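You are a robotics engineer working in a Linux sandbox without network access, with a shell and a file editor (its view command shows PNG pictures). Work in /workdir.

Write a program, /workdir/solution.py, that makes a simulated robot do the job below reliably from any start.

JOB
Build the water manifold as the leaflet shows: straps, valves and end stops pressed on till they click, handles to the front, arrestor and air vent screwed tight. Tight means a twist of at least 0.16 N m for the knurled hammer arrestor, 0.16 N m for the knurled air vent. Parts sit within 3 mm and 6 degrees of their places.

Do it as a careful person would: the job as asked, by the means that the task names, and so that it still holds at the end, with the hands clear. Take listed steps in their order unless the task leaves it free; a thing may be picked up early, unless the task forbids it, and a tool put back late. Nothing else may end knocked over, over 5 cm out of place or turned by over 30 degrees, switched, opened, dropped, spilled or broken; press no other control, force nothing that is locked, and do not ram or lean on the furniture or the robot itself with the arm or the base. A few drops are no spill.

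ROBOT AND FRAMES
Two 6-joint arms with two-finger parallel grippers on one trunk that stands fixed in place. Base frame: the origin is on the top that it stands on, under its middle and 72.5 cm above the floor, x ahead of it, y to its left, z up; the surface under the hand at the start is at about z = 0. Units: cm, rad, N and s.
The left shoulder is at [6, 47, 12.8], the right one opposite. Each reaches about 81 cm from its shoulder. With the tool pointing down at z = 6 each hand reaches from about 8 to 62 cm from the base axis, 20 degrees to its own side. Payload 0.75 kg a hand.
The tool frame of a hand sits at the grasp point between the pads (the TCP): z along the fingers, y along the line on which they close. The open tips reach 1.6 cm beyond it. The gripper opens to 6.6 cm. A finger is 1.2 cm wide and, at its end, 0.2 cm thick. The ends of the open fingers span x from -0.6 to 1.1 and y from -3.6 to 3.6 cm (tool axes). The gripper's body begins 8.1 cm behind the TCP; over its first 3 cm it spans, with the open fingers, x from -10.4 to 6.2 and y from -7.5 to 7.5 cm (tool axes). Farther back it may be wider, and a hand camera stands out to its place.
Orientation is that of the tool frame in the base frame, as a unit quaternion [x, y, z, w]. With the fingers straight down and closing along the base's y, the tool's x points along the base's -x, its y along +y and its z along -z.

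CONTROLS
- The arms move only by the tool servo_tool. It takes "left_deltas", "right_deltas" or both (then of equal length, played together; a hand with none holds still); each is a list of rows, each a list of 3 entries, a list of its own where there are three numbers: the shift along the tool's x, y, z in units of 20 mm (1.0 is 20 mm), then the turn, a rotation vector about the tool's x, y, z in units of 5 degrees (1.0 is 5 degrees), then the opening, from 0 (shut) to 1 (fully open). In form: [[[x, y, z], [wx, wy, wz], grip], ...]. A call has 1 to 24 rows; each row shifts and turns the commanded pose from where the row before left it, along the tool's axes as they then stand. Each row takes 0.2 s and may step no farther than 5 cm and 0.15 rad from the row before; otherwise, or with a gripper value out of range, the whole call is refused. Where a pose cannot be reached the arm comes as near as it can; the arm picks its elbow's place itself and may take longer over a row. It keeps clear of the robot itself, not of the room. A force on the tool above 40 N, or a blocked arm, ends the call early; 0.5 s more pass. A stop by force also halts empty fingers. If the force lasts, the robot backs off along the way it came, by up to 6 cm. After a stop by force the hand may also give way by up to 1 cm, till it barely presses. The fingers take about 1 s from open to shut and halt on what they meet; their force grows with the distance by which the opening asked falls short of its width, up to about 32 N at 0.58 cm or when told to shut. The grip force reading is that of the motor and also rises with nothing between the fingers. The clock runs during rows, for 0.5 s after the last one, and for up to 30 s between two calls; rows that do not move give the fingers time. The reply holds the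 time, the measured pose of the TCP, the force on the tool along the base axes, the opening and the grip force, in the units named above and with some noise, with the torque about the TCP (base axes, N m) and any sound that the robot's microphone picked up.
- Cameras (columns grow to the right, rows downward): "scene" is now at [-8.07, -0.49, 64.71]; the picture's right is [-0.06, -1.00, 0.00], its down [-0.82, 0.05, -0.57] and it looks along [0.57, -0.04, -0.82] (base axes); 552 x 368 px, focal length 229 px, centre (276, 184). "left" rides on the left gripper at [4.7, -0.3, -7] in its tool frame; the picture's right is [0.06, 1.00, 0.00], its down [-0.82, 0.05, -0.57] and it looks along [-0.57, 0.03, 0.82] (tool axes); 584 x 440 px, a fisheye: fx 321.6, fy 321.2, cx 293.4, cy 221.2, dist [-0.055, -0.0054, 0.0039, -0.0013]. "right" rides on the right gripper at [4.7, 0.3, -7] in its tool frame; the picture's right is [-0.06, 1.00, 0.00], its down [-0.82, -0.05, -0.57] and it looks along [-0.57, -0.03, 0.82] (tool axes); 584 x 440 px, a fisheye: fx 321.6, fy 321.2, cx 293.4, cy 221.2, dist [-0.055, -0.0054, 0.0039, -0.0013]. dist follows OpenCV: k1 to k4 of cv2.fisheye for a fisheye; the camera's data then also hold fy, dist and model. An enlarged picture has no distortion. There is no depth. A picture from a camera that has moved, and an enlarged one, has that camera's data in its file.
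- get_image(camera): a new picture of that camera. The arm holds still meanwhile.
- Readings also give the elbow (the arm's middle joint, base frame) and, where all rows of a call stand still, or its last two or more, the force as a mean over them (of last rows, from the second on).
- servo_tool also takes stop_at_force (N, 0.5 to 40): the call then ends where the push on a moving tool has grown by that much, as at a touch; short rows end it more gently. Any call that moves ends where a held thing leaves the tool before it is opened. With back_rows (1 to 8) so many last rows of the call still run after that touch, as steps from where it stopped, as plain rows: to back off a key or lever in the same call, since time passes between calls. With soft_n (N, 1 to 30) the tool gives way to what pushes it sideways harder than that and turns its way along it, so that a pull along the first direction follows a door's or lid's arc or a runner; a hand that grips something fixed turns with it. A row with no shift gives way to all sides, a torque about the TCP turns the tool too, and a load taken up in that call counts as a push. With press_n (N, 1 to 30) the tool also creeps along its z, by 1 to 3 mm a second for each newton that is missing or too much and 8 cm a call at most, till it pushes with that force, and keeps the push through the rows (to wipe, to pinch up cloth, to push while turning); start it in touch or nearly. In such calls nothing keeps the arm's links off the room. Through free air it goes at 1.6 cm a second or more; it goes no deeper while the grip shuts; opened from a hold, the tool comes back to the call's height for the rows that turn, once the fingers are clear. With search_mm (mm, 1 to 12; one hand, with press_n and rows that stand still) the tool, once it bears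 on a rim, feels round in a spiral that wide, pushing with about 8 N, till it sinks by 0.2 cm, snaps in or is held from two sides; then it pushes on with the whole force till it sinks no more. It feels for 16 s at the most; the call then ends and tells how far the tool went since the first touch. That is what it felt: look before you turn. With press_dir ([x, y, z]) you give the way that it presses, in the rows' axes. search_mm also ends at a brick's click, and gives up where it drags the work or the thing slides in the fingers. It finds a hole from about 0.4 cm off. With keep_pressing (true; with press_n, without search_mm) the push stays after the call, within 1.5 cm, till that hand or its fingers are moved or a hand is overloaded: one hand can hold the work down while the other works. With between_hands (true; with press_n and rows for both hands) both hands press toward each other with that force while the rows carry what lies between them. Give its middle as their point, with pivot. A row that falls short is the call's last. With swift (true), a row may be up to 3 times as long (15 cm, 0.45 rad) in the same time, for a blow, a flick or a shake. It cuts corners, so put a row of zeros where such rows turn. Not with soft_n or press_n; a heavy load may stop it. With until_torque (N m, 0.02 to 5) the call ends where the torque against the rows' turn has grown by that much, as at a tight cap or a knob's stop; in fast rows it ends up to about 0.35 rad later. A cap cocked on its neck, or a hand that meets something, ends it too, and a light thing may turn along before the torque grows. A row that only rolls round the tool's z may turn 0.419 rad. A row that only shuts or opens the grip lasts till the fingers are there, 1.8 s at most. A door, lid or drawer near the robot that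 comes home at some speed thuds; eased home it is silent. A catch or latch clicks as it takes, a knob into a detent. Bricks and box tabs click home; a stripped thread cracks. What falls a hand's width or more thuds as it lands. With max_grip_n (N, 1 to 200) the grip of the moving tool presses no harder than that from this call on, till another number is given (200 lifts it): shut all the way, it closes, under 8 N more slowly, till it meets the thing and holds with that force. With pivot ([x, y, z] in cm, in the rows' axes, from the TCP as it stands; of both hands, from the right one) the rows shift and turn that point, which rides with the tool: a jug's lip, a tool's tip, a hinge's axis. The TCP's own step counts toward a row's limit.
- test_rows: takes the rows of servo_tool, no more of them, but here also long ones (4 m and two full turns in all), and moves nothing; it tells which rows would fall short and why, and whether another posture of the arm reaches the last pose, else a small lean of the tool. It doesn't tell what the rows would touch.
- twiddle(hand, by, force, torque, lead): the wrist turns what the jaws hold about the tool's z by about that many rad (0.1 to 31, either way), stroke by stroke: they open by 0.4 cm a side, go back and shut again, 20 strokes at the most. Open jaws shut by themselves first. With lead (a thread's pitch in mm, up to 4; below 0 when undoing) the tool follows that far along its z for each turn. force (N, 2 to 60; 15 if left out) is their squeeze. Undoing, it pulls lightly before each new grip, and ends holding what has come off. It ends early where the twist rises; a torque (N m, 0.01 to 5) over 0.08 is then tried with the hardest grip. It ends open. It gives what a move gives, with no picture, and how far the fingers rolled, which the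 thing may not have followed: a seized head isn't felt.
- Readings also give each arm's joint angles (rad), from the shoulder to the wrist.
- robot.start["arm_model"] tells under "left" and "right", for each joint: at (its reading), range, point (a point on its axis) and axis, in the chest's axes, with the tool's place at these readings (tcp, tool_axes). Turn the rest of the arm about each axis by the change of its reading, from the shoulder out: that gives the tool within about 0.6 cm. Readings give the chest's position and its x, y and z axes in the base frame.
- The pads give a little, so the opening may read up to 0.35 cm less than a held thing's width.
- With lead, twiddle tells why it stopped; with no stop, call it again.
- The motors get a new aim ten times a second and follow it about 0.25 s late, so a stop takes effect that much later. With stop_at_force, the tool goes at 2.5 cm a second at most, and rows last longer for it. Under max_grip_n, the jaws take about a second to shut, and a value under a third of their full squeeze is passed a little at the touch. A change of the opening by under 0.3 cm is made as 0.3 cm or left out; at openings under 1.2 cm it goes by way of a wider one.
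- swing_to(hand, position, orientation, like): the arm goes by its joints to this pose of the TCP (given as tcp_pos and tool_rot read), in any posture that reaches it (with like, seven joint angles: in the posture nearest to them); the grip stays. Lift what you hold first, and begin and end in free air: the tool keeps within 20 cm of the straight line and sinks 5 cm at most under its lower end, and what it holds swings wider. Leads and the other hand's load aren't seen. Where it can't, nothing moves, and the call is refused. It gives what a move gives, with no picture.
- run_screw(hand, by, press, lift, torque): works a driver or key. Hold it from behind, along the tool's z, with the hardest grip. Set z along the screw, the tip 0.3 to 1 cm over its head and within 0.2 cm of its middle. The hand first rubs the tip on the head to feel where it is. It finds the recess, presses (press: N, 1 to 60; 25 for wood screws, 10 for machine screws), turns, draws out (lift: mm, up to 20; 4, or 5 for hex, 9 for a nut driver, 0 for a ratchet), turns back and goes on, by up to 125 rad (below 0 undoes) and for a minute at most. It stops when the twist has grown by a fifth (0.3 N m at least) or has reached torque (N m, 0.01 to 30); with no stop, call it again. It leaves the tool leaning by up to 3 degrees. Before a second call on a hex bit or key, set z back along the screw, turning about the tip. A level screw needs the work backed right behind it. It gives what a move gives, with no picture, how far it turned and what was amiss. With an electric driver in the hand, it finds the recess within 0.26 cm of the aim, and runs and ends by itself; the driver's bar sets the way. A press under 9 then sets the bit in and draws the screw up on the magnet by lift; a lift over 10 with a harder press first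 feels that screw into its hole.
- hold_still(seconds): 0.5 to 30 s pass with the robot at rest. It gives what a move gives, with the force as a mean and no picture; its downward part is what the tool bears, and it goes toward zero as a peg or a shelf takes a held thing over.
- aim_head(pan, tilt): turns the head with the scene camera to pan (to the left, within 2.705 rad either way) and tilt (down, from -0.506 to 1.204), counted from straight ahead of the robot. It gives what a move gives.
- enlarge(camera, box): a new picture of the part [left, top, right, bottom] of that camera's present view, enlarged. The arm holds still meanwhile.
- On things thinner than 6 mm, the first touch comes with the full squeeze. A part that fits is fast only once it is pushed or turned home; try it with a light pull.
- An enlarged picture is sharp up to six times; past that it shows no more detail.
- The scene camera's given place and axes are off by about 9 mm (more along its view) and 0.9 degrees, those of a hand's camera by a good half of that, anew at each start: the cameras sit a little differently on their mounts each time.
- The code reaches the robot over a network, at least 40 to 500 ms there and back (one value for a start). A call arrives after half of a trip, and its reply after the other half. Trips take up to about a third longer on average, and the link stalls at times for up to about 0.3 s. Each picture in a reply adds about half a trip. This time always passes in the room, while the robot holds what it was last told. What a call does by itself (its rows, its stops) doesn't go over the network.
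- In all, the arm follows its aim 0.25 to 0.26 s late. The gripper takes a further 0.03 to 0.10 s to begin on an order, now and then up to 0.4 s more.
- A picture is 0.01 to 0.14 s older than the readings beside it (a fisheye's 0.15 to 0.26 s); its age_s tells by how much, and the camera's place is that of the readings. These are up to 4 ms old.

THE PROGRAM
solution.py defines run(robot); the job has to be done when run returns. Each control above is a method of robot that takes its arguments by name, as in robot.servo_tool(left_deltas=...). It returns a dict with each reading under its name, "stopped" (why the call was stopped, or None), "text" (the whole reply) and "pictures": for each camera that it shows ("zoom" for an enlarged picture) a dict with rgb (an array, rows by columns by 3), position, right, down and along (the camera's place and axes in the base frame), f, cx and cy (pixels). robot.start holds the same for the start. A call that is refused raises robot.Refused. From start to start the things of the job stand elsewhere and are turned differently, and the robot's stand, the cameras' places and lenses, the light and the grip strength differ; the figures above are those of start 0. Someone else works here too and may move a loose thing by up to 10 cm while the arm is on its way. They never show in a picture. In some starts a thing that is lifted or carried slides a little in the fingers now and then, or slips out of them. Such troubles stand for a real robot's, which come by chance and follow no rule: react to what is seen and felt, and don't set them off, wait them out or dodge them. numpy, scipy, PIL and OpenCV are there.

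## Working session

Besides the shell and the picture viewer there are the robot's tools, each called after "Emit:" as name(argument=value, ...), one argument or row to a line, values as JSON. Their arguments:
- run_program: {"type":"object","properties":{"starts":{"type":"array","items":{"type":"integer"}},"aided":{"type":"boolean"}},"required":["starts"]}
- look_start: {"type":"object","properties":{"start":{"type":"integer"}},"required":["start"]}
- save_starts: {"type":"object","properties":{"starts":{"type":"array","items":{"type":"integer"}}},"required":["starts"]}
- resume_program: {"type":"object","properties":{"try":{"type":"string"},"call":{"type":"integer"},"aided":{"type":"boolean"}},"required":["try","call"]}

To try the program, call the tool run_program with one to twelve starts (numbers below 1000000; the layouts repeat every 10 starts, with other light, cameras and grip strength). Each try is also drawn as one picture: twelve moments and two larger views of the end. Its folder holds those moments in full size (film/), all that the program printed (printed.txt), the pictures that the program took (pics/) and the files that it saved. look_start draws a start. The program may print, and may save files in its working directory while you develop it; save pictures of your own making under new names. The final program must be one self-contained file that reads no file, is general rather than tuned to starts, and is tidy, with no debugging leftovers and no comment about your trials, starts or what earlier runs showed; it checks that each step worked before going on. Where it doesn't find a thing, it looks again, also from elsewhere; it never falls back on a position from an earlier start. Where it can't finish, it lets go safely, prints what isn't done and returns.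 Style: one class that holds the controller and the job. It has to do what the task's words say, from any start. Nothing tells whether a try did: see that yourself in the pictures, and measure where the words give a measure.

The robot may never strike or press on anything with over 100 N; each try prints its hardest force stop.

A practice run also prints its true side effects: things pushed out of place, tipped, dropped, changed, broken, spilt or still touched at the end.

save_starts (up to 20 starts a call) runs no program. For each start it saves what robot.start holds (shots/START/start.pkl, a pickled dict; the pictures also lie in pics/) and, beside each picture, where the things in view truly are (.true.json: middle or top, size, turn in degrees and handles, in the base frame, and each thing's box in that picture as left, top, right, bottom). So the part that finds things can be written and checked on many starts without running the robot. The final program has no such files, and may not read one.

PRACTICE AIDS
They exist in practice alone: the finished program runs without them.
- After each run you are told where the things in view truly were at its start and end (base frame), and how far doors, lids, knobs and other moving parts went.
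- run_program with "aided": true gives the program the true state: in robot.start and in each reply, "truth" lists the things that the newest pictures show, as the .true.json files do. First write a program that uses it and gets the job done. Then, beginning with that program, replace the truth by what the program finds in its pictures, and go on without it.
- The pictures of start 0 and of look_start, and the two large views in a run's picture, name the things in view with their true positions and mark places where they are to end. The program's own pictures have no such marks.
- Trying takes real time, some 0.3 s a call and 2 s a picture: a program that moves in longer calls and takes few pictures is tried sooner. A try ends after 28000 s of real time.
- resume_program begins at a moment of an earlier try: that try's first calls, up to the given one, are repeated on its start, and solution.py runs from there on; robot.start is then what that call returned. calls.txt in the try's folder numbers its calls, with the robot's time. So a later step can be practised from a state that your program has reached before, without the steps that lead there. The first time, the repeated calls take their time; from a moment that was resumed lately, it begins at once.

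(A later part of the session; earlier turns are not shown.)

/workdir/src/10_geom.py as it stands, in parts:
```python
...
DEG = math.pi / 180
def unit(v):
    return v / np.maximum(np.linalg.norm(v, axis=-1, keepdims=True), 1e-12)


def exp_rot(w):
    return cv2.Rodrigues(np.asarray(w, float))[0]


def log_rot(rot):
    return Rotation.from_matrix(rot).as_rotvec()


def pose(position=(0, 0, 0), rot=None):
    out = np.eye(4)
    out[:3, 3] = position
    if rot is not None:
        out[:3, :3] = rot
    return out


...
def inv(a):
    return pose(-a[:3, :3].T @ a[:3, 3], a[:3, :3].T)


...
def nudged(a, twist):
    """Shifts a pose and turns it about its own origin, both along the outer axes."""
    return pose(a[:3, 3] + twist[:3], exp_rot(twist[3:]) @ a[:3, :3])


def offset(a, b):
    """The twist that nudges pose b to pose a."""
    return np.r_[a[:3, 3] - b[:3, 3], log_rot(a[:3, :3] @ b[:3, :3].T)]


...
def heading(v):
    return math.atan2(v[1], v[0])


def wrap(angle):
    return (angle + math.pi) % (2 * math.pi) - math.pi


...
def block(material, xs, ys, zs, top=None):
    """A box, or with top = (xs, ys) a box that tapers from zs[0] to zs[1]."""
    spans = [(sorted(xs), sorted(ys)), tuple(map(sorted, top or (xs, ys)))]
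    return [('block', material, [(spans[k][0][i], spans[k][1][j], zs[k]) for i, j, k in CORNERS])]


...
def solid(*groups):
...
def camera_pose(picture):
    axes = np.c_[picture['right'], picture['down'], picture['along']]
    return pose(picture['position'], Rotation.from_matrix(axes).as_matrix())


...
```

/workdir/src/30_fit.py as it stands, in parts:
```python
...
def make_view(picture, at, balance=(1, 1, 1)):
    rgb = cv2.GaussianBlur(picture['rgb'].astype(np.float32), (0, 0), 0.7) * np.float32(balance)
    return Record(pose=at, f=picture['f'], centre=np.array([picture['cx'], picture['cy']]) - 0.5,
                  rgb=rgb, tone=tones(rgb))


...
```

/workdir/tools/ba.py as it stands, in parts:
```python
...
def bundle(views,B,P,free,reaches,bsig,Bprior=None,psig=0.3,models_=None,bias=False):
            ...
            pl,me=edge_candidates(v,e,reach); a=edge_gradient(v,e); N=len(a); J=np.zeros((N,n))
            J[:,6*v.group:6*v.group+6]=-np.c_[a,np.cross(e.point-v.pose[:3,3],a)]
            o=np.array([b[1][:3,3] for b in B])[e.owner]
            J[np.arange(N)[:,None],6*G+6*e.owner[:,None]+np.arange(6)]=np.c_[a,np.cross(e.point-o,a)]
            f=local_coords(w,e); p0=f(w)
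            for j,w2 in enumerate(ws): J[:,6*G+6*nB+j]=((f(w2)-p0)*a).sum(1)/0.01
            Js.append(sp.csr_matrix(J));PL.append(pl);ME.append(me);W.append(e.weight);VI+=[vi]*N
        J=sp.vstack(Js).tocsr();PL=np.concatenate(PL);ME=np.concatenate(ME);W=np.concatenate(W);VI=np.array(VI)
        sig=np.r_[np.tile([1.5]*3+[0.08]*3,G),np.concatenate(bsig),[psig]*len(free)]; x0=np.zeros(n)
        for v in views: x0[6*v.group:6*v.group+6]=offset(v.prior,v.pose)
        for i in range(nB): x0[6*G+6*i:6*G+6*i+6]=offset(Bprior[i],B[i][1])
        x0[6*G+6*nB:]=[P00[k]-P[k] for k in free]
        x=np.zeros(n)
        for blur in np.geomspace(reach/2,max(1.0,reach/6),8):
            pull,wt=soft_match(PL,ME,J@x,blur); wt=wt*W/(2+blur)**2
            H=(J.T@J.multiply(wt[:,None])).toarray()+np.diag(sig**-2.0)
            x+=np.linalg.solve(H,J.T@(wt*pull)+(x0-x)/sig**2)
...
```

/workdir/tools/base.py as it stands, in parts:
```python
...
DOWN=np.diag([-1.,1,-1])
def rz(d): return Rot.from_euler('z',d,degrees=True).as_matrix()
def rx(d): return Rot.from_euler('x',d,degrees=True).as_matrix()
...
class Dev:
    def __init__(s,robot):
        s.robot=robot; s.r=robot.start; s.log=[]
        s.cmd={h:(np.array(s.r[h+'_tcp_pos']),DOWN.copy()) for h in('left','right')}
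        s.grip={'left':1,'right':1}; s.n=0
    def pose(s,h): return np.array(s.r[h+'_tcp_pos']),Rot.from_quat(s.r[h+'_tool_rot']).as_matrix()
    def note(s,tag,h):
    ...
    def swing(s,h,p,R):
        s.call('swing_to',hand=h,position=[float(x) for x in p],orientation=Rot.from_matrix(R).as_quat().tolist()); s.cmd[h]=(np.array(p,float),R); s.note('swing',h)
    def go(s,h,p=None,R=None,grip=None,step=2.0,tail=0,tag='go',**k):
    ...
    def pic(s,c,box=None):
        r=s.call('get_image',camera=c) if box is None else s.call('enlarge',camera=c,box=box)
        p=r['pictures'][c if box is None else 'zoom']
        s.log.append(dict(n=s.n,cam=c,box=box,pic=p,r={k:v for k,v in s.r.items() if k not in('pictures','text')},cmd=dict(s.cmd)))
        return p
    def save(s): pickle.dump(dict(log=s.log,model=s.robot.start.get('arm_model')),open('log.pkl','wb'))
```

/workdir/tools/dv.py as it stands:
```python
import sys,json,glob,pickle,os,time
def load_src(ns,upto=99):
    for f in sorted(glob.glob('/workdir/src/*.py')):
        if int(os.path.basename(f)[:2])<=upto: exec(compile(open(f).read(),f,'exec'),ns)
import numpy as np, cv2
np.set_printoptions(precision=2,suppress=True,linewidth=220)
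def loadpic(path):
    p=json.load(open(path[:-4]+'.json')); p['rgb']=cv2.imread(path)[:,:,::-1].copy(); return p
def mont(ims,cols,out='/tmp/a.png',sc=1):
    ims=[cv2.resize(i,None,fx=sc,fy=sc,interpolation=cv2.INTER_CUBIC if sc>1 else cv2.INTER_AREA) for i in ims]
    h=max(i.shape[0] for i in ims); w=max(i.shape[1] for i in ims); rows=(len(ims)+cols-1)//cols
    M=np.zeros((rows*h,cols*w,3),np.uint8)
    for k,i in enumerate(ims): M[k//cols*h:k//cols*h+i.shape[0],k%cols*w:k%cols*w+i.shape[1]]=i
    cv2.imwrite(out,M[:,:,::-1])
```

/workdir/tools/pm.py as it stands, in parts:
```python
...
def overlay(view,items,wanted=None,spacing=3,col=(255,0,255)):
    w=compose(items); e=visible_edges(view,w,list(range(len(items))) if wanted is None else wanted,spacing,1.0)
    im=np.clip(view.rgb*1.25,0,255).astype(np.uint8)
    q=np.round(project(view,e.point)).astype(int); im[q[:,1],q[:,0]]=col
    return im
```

```bash
cd /workdir
cat > /tmp/e.py <<'EOF'
def run(robot):
    d=Dev(robot)
    d.swing('right',[35,-50,12],DOWN); d.swing('left',[50,45,14],rz(-60)@DOWN)
    for h in ('right','left'):
        for g in (1,0.7,0.42,0.22,0):
            d.go(h,grip=g,tail=5); d.pic(h,[100,40,484,400]); d.pic(h,[200,110,400,230])
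        d.go(h,grip=1,tail=4)
    d.swing('right',[24,-6,20],DOWN)
    for yaw in (0,90,180):
        d.swing('right',[24,-6,20],rz(yaw)@DOWN)
        if yaw==0: d.swing('left',[24,13,24],rx(-75)@rz(-90)@DOWN)
        d.pic('left',[150,90,434,350])
    d.save()
EOF
cat tools/base.py /tmp/e.py > solution.py; sed -i "s/; s.note('swing',h)//" solution.py
```

```text
(no output)
```

Emit:
run_program(
  starts=[0],
)

```text
start 0: the program ran to its end; ended at 42 s after 42 calls; force stops 0; side effects: none; picture: runs/007_start0/film.png
truly, at the start (base frame, cm): blue manifold bar middle [51.1, -7.0, 2.4], turned -90.0 degrees; blue pex pipe middle [43.0, 32.7, 4.9], turned -90.0 degrees; blue pex pipe middle [48.0, 32.7, 4.9], turned -90.0 degrees; blue pex pipe middle [53.0, 32.8, 4.9], turned -90.0 degrees; blue pex pipe middle [43.0, 27.7, 4.9], turned -90.0 degrees; red manifold bar middle [44.5, 1.5, 2.4], turned -87.0 degrees; red pex pipe middle [48.0, 27.7, 4.9], turned -90.0 degrees; red pex pipe middle [53.0, 27.8, 4.9], turned -90.0 degrees; blue shut-off valve middle [19.9, 21.1, 3.1], turned -82.0 degrees; blue shut-off valve middle [25.6, 27.8, 3.1], turned -75.0 degrees; blue shut-off valve middle [16.6, 26.7, 3.1], turned -68.0 degrees; blue shut-off valve middle [32.9, 25.1, 3.1], turned -98.0 degrees; knurled hammer arrestor middle [41.7, -25.2, 5.4], turned -74.0 degrees; red shut-off valve middle [17.1, -17.0, 3.1], turned -81.0 degrees; red shut-off valve middle [23.1, -31.4, 3.1], turned -83.0 degrees; brass end stop middle [23.3, -24.1, 1.5], turned -93.0 degrees
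truly, at the end (base frame, cm): blue manifold bar middle [51.1, -7.0, 2.4], turned -90.0 degrees; blue pex pipe middle [43.0, 32.7, 4.9], turned -90.0 degrees; blue pex pipe middle [43.0, 27.7, 4.9], turned -90.0 degrees; red manifold bar middle [44.5, 1.5, 2.4], turned -87.0 degrees; red pex pipe middle [53.0, 27.8, 4.9], turned -90.0 degrees; blue shut-off valve middle [19.9, 21.1, 3.1], turned -82.0 degrees; blue shut-off valve middle [25.6, 27.8, 3.1], turned -75.0 degrees; blue shut-off valve middle [16.6, 26.7, 3.1], turned -68.0 degrees; blue shut-off valve middle [32.9, 25.1, 3.1], turned -98.0 degrees; knurled hammer arrestor middle [41.7, -25.2, 5.4], turned -74.0 degrees; red shut-off valve middle [17.1, -17.0, 3.1], turned -81.0 degrees; red shut-off valve middle [23.1, -31.4, 3.1], turned -83.0 degrees; brass end stop middle [23.3, -24.1, 1.5], turned -93.0 degrees; brass end stop middle [32.1, -25.7, 1.5], turned -99.0 degrees; knurled air vent middle [41.0, -32.0, 3.7], turned -103.0 degrees; black bar strap middle [37.0, 39.6, 0.7], turned -80.0 degrees
3 go r t 5.8 p [ 34.85 -49.87  11.42] err [-0.15  0.13 -0.58] rot [0.11 1.26 0.23] F [2.7, 0.3, -0.7] T [0.0, -0.01, -0.05] w 6.6 0.1  
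6 go r t 8.3 p [ 34.89 -49.88  11.42] err [-0.11  0.12 -0.58] rot [0.   1.03 0.23] F [2.9, 0.2, -0.9] T [-0.02, 0.02, -0.02] w 4.6 0.1  
9 go r t 10.6 p [ 34.84 -49.88  11.42] err [-0.16  0.12 -0.58] rot [0.   1.15 0.23] F [1.1, 0.2, -0.3] T [0.01, -0.06, -0.01] w 2.81 0.0  
12 go r t 12.8 p [ 34.8  -49.88  11.4 ] err [-0.2   0.12 -0.6 ] rot [0.11 1.26 0.23] F [0.7, -0.3, -0.4] T [-0.03, -0.05, -0.02] w 1.51 0.0  
15 go r t 15.1 p [ 34.85 -49.89  11.42] err [-0.15  0.11 -0.58] rot [0.   1.15 0.23] F [2.2, -0.1, 0.4] T [-0.02, 0.03, -0.05] w 0.0 24.5  
18 go r t 17.8 p [ 34.76 -49.91  11.44] err [-0.24  0.09 -0.56] rot [0.11 1.26 0.23] F [0.1, -0.3, -1.3] T [-0.01, -0.06, -0.03] w 6.6 0.0  
19 go l t 19.6 p [49.84 44.95 12.7 ] err [-0.16 -0.05 -1.3 ] rot [0.05 1.69 0.1 ] F [2.5, -0.2, 0.0] T [0.01, 0.05, -0.01] w 6.6 0.0  
22 go l t 22.1 p [49.73 44.96 12.76] err [-0.27 -0.04 -1.24] rot [0.07 1.95 0.1 ] F [-0.3, 0.5, -1.1] T [0.0, -0.05, 0.02] w 4.6 0.0  
25 go l t 24.5 p [49.81 44.97 12.78] err [-0.19 -0.03 -1.22] rot [0.05 1.69 0.1 ] F [2.2, -0.3, -0.6] T [0.02, 0.06, 0.0] w 2.81 0.0  
28 go l t 26.8 p [49.83 44.97 12.8 ] err [-0.17 -0.03 -1.2 ] rot [0.05 1.69 0.1 ] F [0.7, 0.9, -0.4] T [0.0, -0.03, 0.03] w 1.51 0.0  
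31 go l t 29.0 p [49.76 44.98 12.82] err [-0.24 -0.02 -1.18] rot [0.07 1.95 0.1 ] F [0.0, -0.5, -1.0] T [-0.03, -0.04, 0.01] w 0.0 25.4  
34 go l t 31.7 p [49.76 44.97 12.86] err [-0.24 -0.03 -1.14] rot [0.07 1.95 0.1 ] F [0.3, -0.1, -0.2] T [-0.01, 0.0, -0.02] w 6.6 0.0
```

```bash
cd /workdir; python3 - <<'EOF'
import sys; sys.path.insert(0,'/workdir/tools')
from dv import *
L=pickle.load(open('runs/007_start0/log.pkl','rb'))['log']
g=lambda i:(255*(L[i]['pic']['rgb']/255.)**0.55).astype(np.uint8)
mont([g(0),g(4),g(5),g(20),g(21),g(22)],3,sc=1.1)
print([(l['r'][l['cam']+'_width'],l['pic']['f']) for l in L])
EOF
```

```text
[(6.6, 347.5), (6.6, 857.1), (4.6, 347.5), (4.6, 857.1), (2.81, 347.5), (2.81, 857.1), (1.51, 347.5), (1.51, 857.1), (0.0, 347.5), (0.0, 857.1), (6.6, 347.5), (6.6, 857.1), (4.6, 347.5), (4.6, 857.1), (2.81, 347.5), (2.81, 857.1), (1.51, 347.5), (1.51, 857.1), (0.0, 347.5), (0.0, 857.1), (6.6, 563.7), (6.6, 563.7), (6.6, 563.7)]
```

View /tmp/a.png

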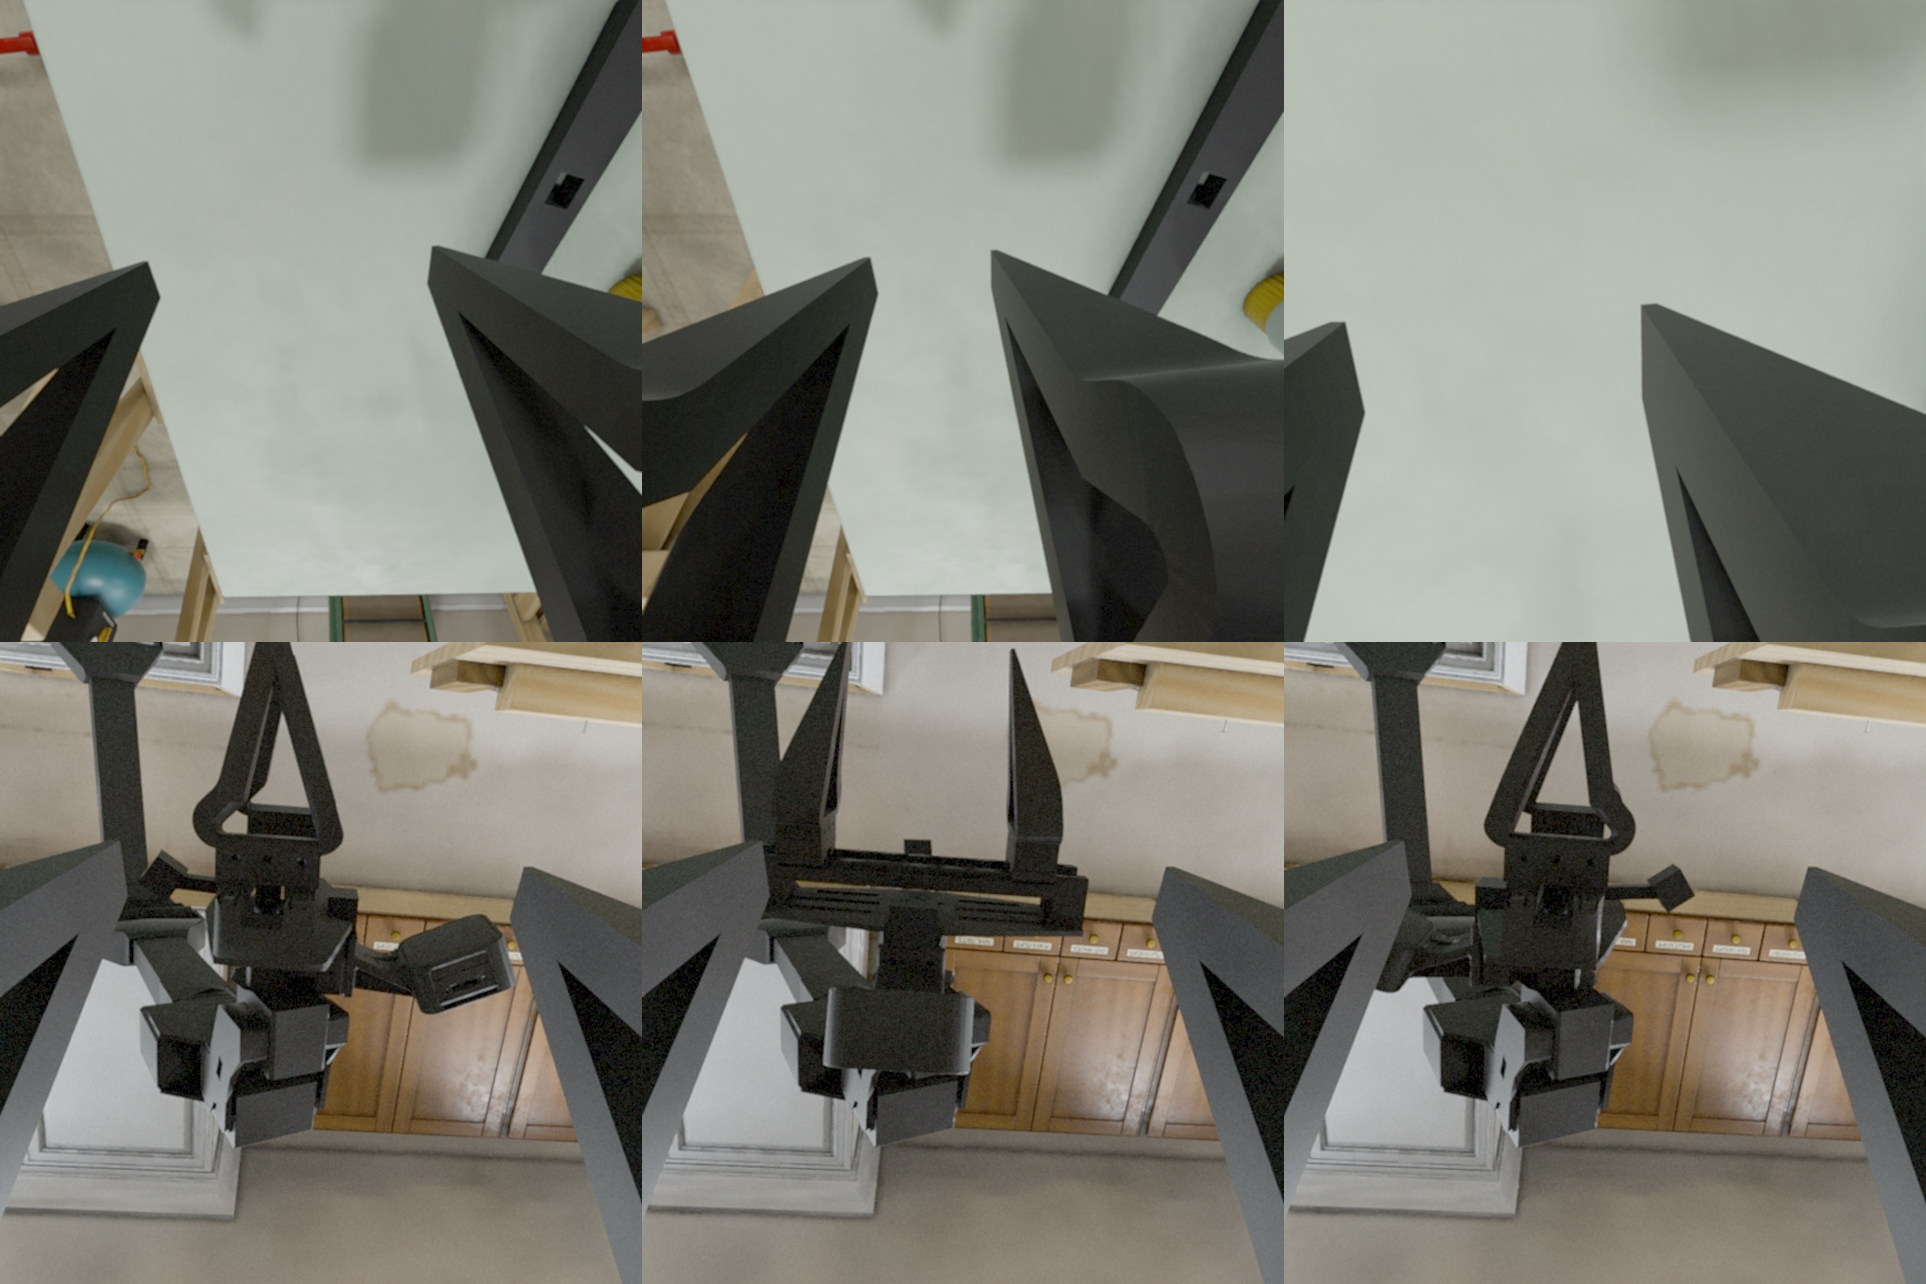

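```bash
cd /workdir; cat > /tmp/f1.py <<'EOF'
import sys; sys.path.insert(0,'/workdir/tools')
from dv import *
load_src(globals(),40); exec(open('tools/pm.py').read()); exec(open('tools/ba.py').read())
L=pickle.load(open('runs/007_start0/log.pkl','rb'))['log'][:20]
P=dict(tz=1.6,tx0=-0.6,tx1=0.6,ti=0.0,tt=0.15,bx0=-1.7,bx1=1.7,bi=0.0,bt=1.4)
def fm(p):
    p=Record(**p)
    return {s:solid(block(BLACK,(p.bx0,p.bx1),(s*p.bi,s*p.bt),(-2.5,p.tz),((p.tx0,p.tx1),(s*p.ti,s*p.tt)))) for s in (1,-1)}
mo={'right':np.r_[-0.08,0.73,0.52,np.array([-0.21,-0.12,-0.16])*DEG],'left':np.r_[0.68,-0.06,-0.63,np.array([0.1,-0.38,0])*DEG]}
views=[];B=[]
for i,l in enumerate(L):
    h=l['cam']; w=l['r'][h+'_width']
    if w<1: continue
    Tr=pose(l['r'][h+'_tcp_pos'],Rotation.from_quat(l['r'][h+'_tool_rot']).as_matrix()); m=inv(Tr)@camera_pose(l['pic'])
    if i in(0,10): m0=m; print(m.round(4))
    o=pose((0,500*i,0)); v=make_view(l['pic'],o@nudged(m0,mo[h])); v.prior=v.pose; v.group=int(h=='left'); views.append(v)
    B+=[[s,o@pose((0,s*w/2,0))] for s in (1,-1)]
ve=visible_edges
def visible_edges(v,w,wanted,*a):
    e=ve(v,w,wanted,*a); k=(e.point[:,2]>-2.3)&(e.sides[:,0]!=e.sides[:,1])&(np.abs(e.point[:,1]-v.pose[1,3])<50)
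    return Record(**{a:b[k] for a,b in vars(e).items()})
src=open('tools/ba.py').read().replace('[1.5]*3+[0.08]*3','[0.15]*3+[0.004]*3'); exec(src)
q,sd=bundle(views,B,P,[k for k in P if k!='tz'],[30,20,12,8,5,4],[np.full(6,1e-7)]*len(B),models_=fm)
print({k:round(v,3) for k,v in P.items()},q)
for v in (views[0],views[-1]): o=offset(v.pose,v.prior); print(o[:3],o[3:]/DEG)
M=fm(P); mont([overlay(v,[(M[k],T) for k,T in B],spacing=4) for v in (views[0],views[5],views[10],views[15])],4,sc=0.8)
EOF
python3 /tmp/f1.py
```

```text
[[-0.06 -0.82 -0.57  4.8 ]
 [ 1.   -0.05 -0.04  0.3 ]
 [ 0.   -0.58  0.82 -6.9 ]
 [ 0.    0.    0.    1.  ]]
[[ 0.06 -0.82 -0.58  4.71]
 [ 1.    0.05  0.04 -0.32]
 [ 0.   -0.58  0.82 -7.01]
 [ 0.    0.    0.    1.  ]]
reach 30 N 2859 match 0.418 rms 1.31
reach 20 N 3406 match 0.427 rms 1.22
reach 12 N 3120 match 0.761 rms 0.77
reach 8 N 3008 match 0.782 rms 0.45
reach 5 N 2900 match 0.784 rms 0.35
reach 4 N 2842 match 0.797 rms 0.34
{'tz': 1.6, 'tx0': np.float64(-0.11), 'tx1': np.float64(0.893), 'ti': np.float64(0.154), 'tt': np.float64(-0.013), 'bx0': np.float64(-1.529), 'bx1': np.float64(1.698), 'bi': np.float64(2.003), 'bt': np.float64(0.388)} [0.75 0.86 0.82 0.87 0.83 0.87 0.84 0.87 0.65 0.87 0.69 0.72 0.71 0.77 0.77 0.8 ]
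[-0.11  0.02 -0.19] [0.06 0.01 0.11]
[-0.12  0.07  0.01] [-0.17 -0.09 -0.42]
```

View /tmp/a.png

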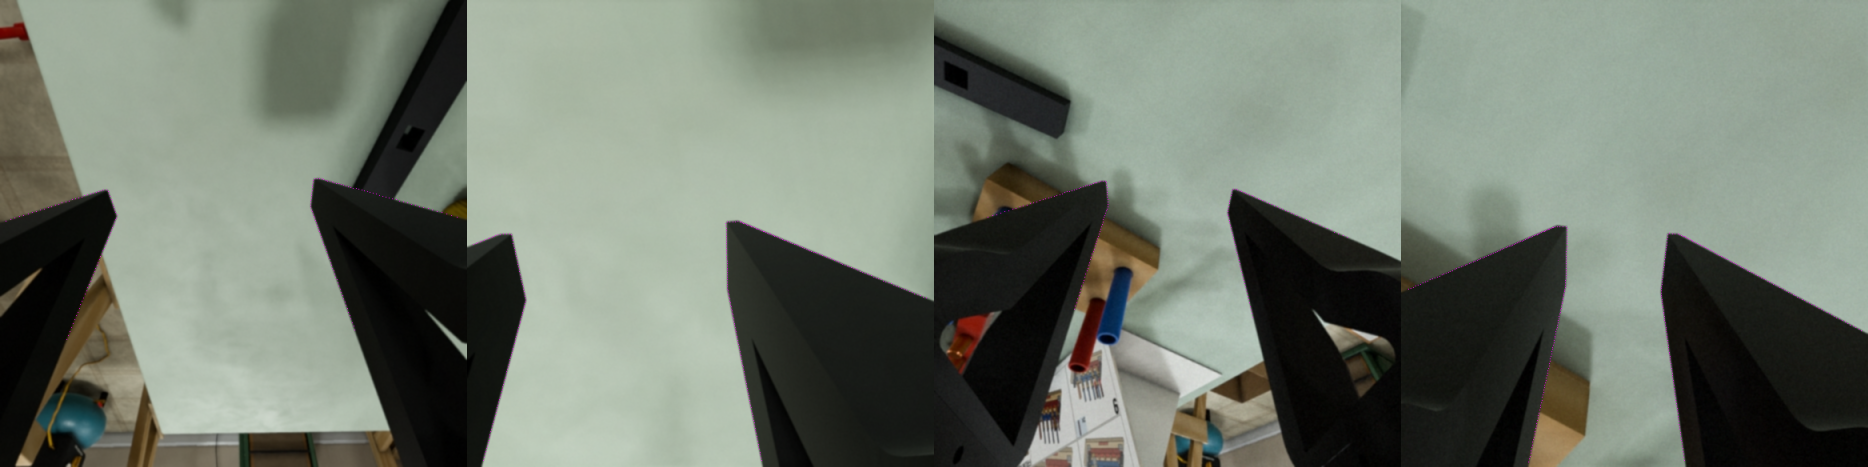

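```bash
cd /workdir; cat > src/40_arm.py <<'EOF'


# ---------------------------------------------------------------- arm kinematics

JOINTS = [0, 1, 3, 4, 5, 6]


def make_chain(model, chest):
    """Link lengths, and the signs that turn readings into angles about z, y, y, z, y, z of the upright arm."""
    at, points = np.array(model['at'])[JOINTS], np.array(model['point'])[JOINTS] + chest
    axes = unit(np.array(model['axis'])[JOINTS])
    rot, upright, links = np.eye(3), [], []
    for j, end in enumerate([*points[1:], np.array(model['tcp']) + chest]):
        upright.append(rot.T @ axes[j])
        rot = exp_rot(axes[j] * at[j]) @ rot
        links.append(rot.T @ (end - points[j]))
    sign = np.sign((np.array(upright) * [Z, Y, Y, Z, Y, Z]).sum(1))
    return Record(sign=sign, shoulder=points[1], upper=links[1] * (1, 0, 1), fore=links[2][2] + links[3][2],
                  hand=links[4][2] + links[5][2],
                  limits=np.sort(np.array(model['range'])[JOINTS] * sign[:, None], axis=1))


def spins(axis, angles):
    i, j = (0, 1) if axis == 'z' else (2, 0)
    out = np.zeros(np.shape(angles) + (3, 3))
    out[..., 3 - i - j, 3 - i - j] = 1
    out[..., i, i] = out[..., j, j] = np.cos(angles)
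    out[..., j, i] = np.sin(angles)
    out[..., i, j] = -out[..., j, i]
    return out


def forward(chain, q):
    """For joint angles (or an array of them): the tool's pose, the joints' places and their axes."""
    frames = list(itertools.accumulate((spins(a, q[..., j]) for j, a in enumerate('zyyzyz')), np.matmul))
    elbow = chain.shoulder + frames[1] @ chain.upper
    wrist = elbow + frames[2][..., 2] * chain.fore
    tool = np.zeros(q.shape[:-1] + (4, 4))
    tool[..., :3, :3], tool[..., :3, 3], tool[..., 3, 3] = frames[5], wrist + frames[5][..., 2] * chain.hand, 1
    shoulder = np.broadcast_to(chain.shoulder, elbow.shape)
    return (tool, np.stack([shoulder, shoulder, elbow, wrist, wrist, wrist], -2),
            np.stack([f[..., 2 if a == 'z' else 1] for f, a in zip(frames, 'zyyzyz')], -2))


def jacobian(chain, q, point=None):
    """The twist of a point that rides on the tool (the TCP if none is given) per radian of each joint."""
    tool, places, axes = forward(chain, q)
    return np.c_[np.cross(axes, (tool[:3, 3] if point is None else point) - places), axes].T


def inverse(chain, tool, near=None):
    """Joint angles for a tool pose, elbow up, with the wrist as in `near`; None if it is out of reach."""
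    reach = tool[:3, 3] - tool[:3, 2] * chain.hand - chain.shoulder
    upper, span = np.linalg.norm(chain.upper), np.linalg.norm(reach)
    bend = (span ** 2 - upper ** 2 - chain.fore ** 2) / (2 * upper * chain.fore)
    if abs(bend) > 1:
        return None
    bend, crank = math.acos(bend), math.atan2(chain.upper[0], chain.upper[2])
    lean = math.acos(reach[2] / span) - math.atan2(chain.fore * math.sin(bend), upper + chain.fore * math.cos(bend))
    waist = heading(reach)
    rest = (spins('z', waist) @ spins('y', lean + bend)).T @ tool[:3, :3]
    q = np.array([waist, lean - crank, bend + crank, math.atan2(rest[1, 2], rest[0, 2]),
                  math.acos(np.clip(rest[2, 2], -1, 1)), math.atan2(rest[2, 1], -rest[2, 0])])
    if near is None:
        return q
    other = np.r_[q[:3], q[3] + math.pi, -q[4], q[5] + math.pi]
    return min((near + wrap(option - near) for option in (q, other)), key=lambda o: np.abs(o - near).sum())
EOF
cat > /tmp/e.py <<'EOF'
import pickle
def run(robot):
    s=robot.start; out=[]
    rng=np.random.default_rng(1)
    h='right'; ch=make_chain(s['arm_model'][h],np.array(s['chest position'])); print(ch)
    robot.swing_to(hand='left',position=[30,45,28],orientation=[0,1,0,0])
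    D=np.diag([-1.,1,-1])
    def rec(r,tag,qc):
        out.append(dict(tag=tag,qc=qc.copy(),q=np.array(r[h+'_joint angles'])[JOINTS]*ch.sign,p=r[h+'_tcp_pos'],rot=r[h+'_tool_rot'],F=r[h+'_wrist_force'],T=r[h+'_ft_torque'],t=r['t']))
    def row(a,b):
        A=forward(ch,a)[0];B=forward(ch,b)[0]; d=inv(A)@B
        return [(d[:3,3]/2).tolist(),(log_rot(d[:3,:3])/(5*DEG)).tolist(),1]
    still=[[0,0,0],[0,0,0],1]
    for P,R in (([33,-8,13],exp_rot(Z*1.57)@D),([25,-25,16],D),([32,4,16],exp_rot(Z*1.57)@exp_rot(-Y*0.5)@D)):
        T=pose(P,R); qc=inverse(ch,T); r=robot.swing_to(hand=h,position=P,orientation=Rotation.from_matrix(R).as_quat().tolist()); rec(r,'swing',qc)
        print(qc,out[-1]['q'])
        for sg,n,st in ((1,12,0.003),(-1,16,0.003),(1,16,0.003),(-1,4,0.012),(1,5,0.012)):
            for k in range(n):
                q2=qc+sg*st*np.array([1,1,-1,1,1,1]); r=robot.servo_tool(right_deltas=[row(qc,q2)]); qc=q2; rec(r,'step',qc)
        for k in range(3): r=robot.servo_tool(right_deltas=[still]*3); rec(r,'still',qc)
        for k in range(5):
            q0=qc+rng.normal(size=6)*0.02; rows=[row(qc,q0)]; a=q0
            for i,A in enumerate(np.linspace(0.035,0,15)):
                b=q0+A*(-1)**i*np.array([0.7,0.7,-0.9,1,1,1]); rows.append(row(a,b)); a=b
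            r=robot.servo_tool(right_deltas=rows); qc=a; rec(r,'dither',qc)
    pickle.dump((ch,out),open('id.pkl','wb'))
EOF
cat src/10_geom.py src/40_arm.py /tmp/e.py > solution.py
```

```text
(no output)
```

Emit:
run_program(
  starts=[0],
)

```text
start 0: the program ran to its end; ended at 202 s after 187 calls; force stops 0; side effects: none; picture: runs/008_start0/film.png
truly, at the start (base frame, cm): blue manifold bar middle [51.1, -7.0, 2.4], turned -90.0 degrees; blue pex pipe middle [43.0, 32.7, 4.9], turned -90.0 degrees; blue pex pipe middle [48.0, 32.7, 4.9], turned -90.0 degrees; blue pex pipe middle [53.0, 32.8, 4.9], turned -90.0 degrees; blue pex pipe middle [43.0, 27.7, 4.9], turned -90.0 degrees; red manifold bar middle [44.5, 1.5, 2.4], turned -87.0 degrees; red pex pipe middle [48.0, 27.7, 4.9], turned -90.0 degrees; red pex pipe middle [53.0, 27.8, 4.9], turned -90.0 degrees; blue shut-off valve middle [19.9, 21.1, 3.1], turned -82.0 degrees; blue shut-off valve middle [25.6, 27.8, 3.1], turned -75.0 degrees; blue shut-off valve middle [16.6, 26.7, 3.1], turned -68.0 degrees; blue shut-off valve middle [32.9, 25.1, 3.1], turned -98.0 degrees; knurled hammer arrestor middle [41.7, -25.2, 5.4], turned -74.0 degrees; red shut-off valve middle [17.1, -17.0, 3.1], turned -81.0 degrees; red shut-off valve middle [23.1, -31.4, 3.1], turned -83.0 degrees; brass end stop middle [23.3, -24.1, 1.5], turned -93.0 degrees
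truly, at the end (base frame, cm): blue manifold bar middle [51.1, -7.0, 2.4], turned -90.0 degrees; blue pex pipe middle [43.0, 32.7, 4.9], turned -90.0 degrees; blue pex pipe middle [48.0, 32.7, 4.9], turned -90.0 degrees; blue pex pipe middle [53.0, 32.8, 4.9], turned -90.0 degrees; blue pex pipe middle [43.0, 27.7, 4.9], turned -90.0 degrees; red manifold bar middle [44.5, 1.5, 2.4], turned -87.0 degrees; red pex pipe middle [48.0, 27.7, 4.9], turned -90.0 degrees; red pex pipe middle [53.0, 27.8, 4.9], turned -90.0 degrees; blue shut-off valve middle [19.9, 21.1, 3.1], turned -82.0 degrees; blue shut-off valve middle [25.6, 27.8, 3.1], turned -75.0 degrees; blue shut-off valve middle [16.6, 26.7, 3.1], turned -68.0 degrees; blue shut-off valve middle [32.9, 25.1, 3.1], turned -98.0 degrees; knurled hammer arrestor middle [41.7, -25.2, 5.4], turned -74.0 degrees; red shut-off valve middle [17.1, -17.0, 3.1], turned -81.0 degrees; red shut-off valve middle [23.1, -31.4, 3.1], turned -83.0 degrees; brass end stop middle [23.3, -24.1, 1.5], turned -93.0 degrees
namespace(sign=array([1., 1., 1., 1., 1., 1.]), shoulder=array([  6. , -47. ,  12.8]), upper=array([ 5.94631524,  0.        , 30.00119222]), fore=np.float64(30.00840192638976), hand=np.float64(19.974665859227244), limits=array([[-3.05433,  3.05433],
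       [-1.81514,  1.22173],
       [ 0.03491,  3.10669],
       [-3.05433,  3.05433],
       [-1.8326 ,  2.19911],
       [-3.05433,  3.05433]]))
[ 0.96525166  0.4253463   1.30270792  0.          1.41353843 -0.60474834] [ 0.96   0.435  1.302  0.     1.419 -0.599]
[ 0.85843873 -0.19600077  2.0163135   0.          1.32127992  0.85843873] [ 0.862 -0.18   2.019  0.     1.321  0.853]
[ 1.01041789  0.47732857  1.19985917  0.29769632  1.05043231 -0.65398422] [ 1.005  0.487  1.218  0.295  1.058 -0.653]
```

```bash
cd /workdir; cat > /tmp/i1.py <<'EOF'
import sys; sys.path.insert(0,'/workdir/tools')
from dv import *
load_src(globals(),40)
ch,out=pickle.load(open(sys.argv[1],'rb'))
np.set_printoptions(precision=1)
E=[];Tq=[]
for i,o in enumerate(out):
    T=pose(o['p'],Rotation.from_quat(o['rot']).as_matrix()); J=jacobian(ch,o['q']); 
    q=o['q']+np.linalg.lstsq(np.r_[J[:3]/0.003,np.eye(6)/0.0003],np.r_[(T[:3,3]-forward(ch,o['q'])[0][:3,3])/0.003,np.zeros(6)],rcond=None)[0]
    tau=J.T@np.r_[np.array(o['F'])/100,o['T']]; e=(o['qc']-q)*1000; E.append(e);Tq.append(tau)
    if i<62 or o['tag']=='dither': print(i,o['tag'][:2],e.round(0).astype(int),end='\n' if i%3==2 else ' | ')
E=np.array(E);Tq=np.array(Tq)
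for a in range(3):
    s=slice(62*a,62*a+62); print()
    for j in range(6):
        k,b=np.polyfit(E[s,j]/1000,Tq[s,j],1); print('j',j,'k %.1f'%k,'sag %.1f'%(-b/k*1000),'res %.3f'%np.std(Tq[s,j]-k*E[s,j]/1000-b),'range',np.percentile(E[s,j],[3,15,85,97]))
EOF
python3 /tmp/i1.py runs/008_start0/id.pkl
```

```text
0 sw [  5 -10   1   0  -6  -6] | 1 st [  5 -10  -2   3  -2  -3] | 2 st [ 3 -7 -5  6  1  0]
3 st [  4 -11  -8   6  -3  -1] | 4 st [  1  -7 -11   5   0  -3] | 5 st [  3  -7 -14   5   0   0]
6 st [  2  -6 -16   8   2  -1] | 7 st [  5 -11 -13   4  -1   2] | 8 st [  4  -8 -15   7   1   2]
9 st [  6  -8 -17   4  -3   3] | 10 st [  4  -7 -18   6   0   3] | 11 st [  7  -5 -20  -2   4   4]
12 st [  5  -6 -21   1   3   3] | 13 st [  2 -10 -16  -2  -2   0] | 14 st [ -1 -13 -14  -3   1  -3]
15 st [ -4 -16 -10  -1  -1  -6] | 16 st [ -5 -18  -8  -2  -1  -7] | 17 st [ -3 -22  -4  -5  -3  -5]
18 st [ -3 -24  -2  -5  -5  -4] | 19 st [ -6 -27  -5   1   1  -5] | 20 st [ -5 -30  -2  -2  -5  -5]
21 st [ -6 -32  -5  -1   2  -6] | 22 st [ -4 -33  -3  -1  -2  -4] | 23 st [ -4 -32  -3  -2  -2  -3]
24 st [ -5 -30  -6  -2   2  -6] | 25 st [ -3 -31  -5  -5  -1  -4] | 26 st [ -6 -34  -4   1  -4  -5]
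27 st [ -6 -34  -2   1  -2  -7] | 28 st [ -5 -34   0  -2  -4  -6] | 29 st [ -2 -31  -4   1   0  -1]
30 st [  2 -28  -7   4   3   2] | 31 st [  4 -25 -10   4  -1   5] | 32 st [  4 -21 -13   7   1   6]
33 st [  5 -18 -11   5  -6   7] | 34 st [  3 -15 -13   4  -3   3] | 35 st [  4 -12 -13   4  -4   4]
36 st [  6 -10 -16   5   0   6] | 37 st [  4 -10 -11   3  -6   5] | 38 st [  6  -9 -13   4  -5   5]
39 st [  4  -7 -15   7   1   4] | 40 st [  6 -11 -13   3  -3   5] | 41 st [  4  -7 -16   6   0   5]
42 st [  4 -10 -13   4  -5   6] | 43 st [  5  -9 -16   5  -2   7] | 44 st [  4  -6 -19   8   2   5]
45 st [ -4 -18  -6  -2  -3  -2] | 46 st [ -3 -29  -2  -3  -3  -3] | 47 st [ -3 -28 -11  -2   5  -6]
48 st [ -4 -28 -12  -3   5   1] | 49 st [  4 -16 -23   3   6   1] | 50 st [  5  -4 -26   3   6   6]
51 st [  2  -5 -23   7   5   2] | 52 st [  2  -5 -25   8   7   3] | 53 st [  2  -5 -24   6   5   7]
54 st [  2  -5 -23   6   6   7] | 55 st [  2  -5 -23   6   6   7] | 56 st [  2  -6 -22   6   5   7]
57 di [  1 -16  -9   3  -4   4] | 58 di [  1 -20  -5   0  -4   1] | 59 di [ -1 -23  -3   0  -6   2]
60 di [  2 -20 -11   1  -3   1] | 61 di [  0 -24  -9   2  -5   4] | 119 di [ -3  -8 -11   1   0   0]
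120 di [  2 -15  -6   0   0   4] | 121 di [  1 -13  -3   0  -5   1] | 122 di [ -1  -8 -13   1  -4  -1]
123 di [  1 -10 -10   2  -6   0] | 181 di [  2 -22  -8   3  -6   3] | 182 di [  0 -24  -7   4   0   4]
183 di [  0 -28 -12   0   6   0] | 184 di [ -1 -26  -7   4 -12   0] | 185 di [  1 -24 -15   9  -3   0]

j 0 k -11.8 sag 3.1 res 0.232 range [-5.6 -4.3  5.1  6. ]
j 1 k 9.0 sag -34.3 res 0.276 range [-33.7 -29.8  -6.2  -4.6]
j 2 k -101.4 sag -8.5 res 0.680 range [-23.9 -19.8  -3.5  -1.3]
j 3 k -17.0 sag 1.6 res 0.105 range [-4.8 -2.2  5.9  7.8]
j 4 k 17.1 sag -9.2 res 0.699 range [-5.6 -4.4  4.5  5.6]
j 5 k -6.5 sag -0.4 res 0.026 range [-5.9 -4.7  6.1  7.3]

j 0 k -10.7 sag 0.0 res 0.133 range [-5.9 -3.9  6.3  7.1]
j 1 k 10.5 sag -19.6 res 0.165 range [-21.1 -18.7  -2.4  -0.3]
j 2 k -107.5 sag -8.7 res 0.369 range [-19.4 -17.3  -0.8   1.2]
j 3 k -22.3 sag -1.5 res 0.097 range [-6.6 -4.3  3.   4.3]
j 4 k 45.3 sag -0.3 res 0.431 range [-6.  -3.6  3.2  6. ]
j 5 k -6.3 sag 2.7 res 0.029 range [-5.7 -1.6  7.3  8.6]

j 0 k 29.5 sag -0.1 res 0.330 range [-6.7 -4.5  6.1  6.6]
j 1 k 16.4 sag -33.2 res 0.376 range [-37.9 -32.2  -8.2  -5.6]
j 2 k -109.6 sag -7.4 res 0.694 range [-23.  -18.8  -2.5   2.2]
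j 3 k -11.3 sag -1.4 res 0.134 range [-1.4  1.3  6.9  8.6]
j 4 k 21.1 sag -15.6 res 0.744 range [-10.6  -6.1   2.5   5.7]
j 5 k -5.9 sag -1.0 res 0.034 range [-6.2 -4.   5.9  7. ]
```

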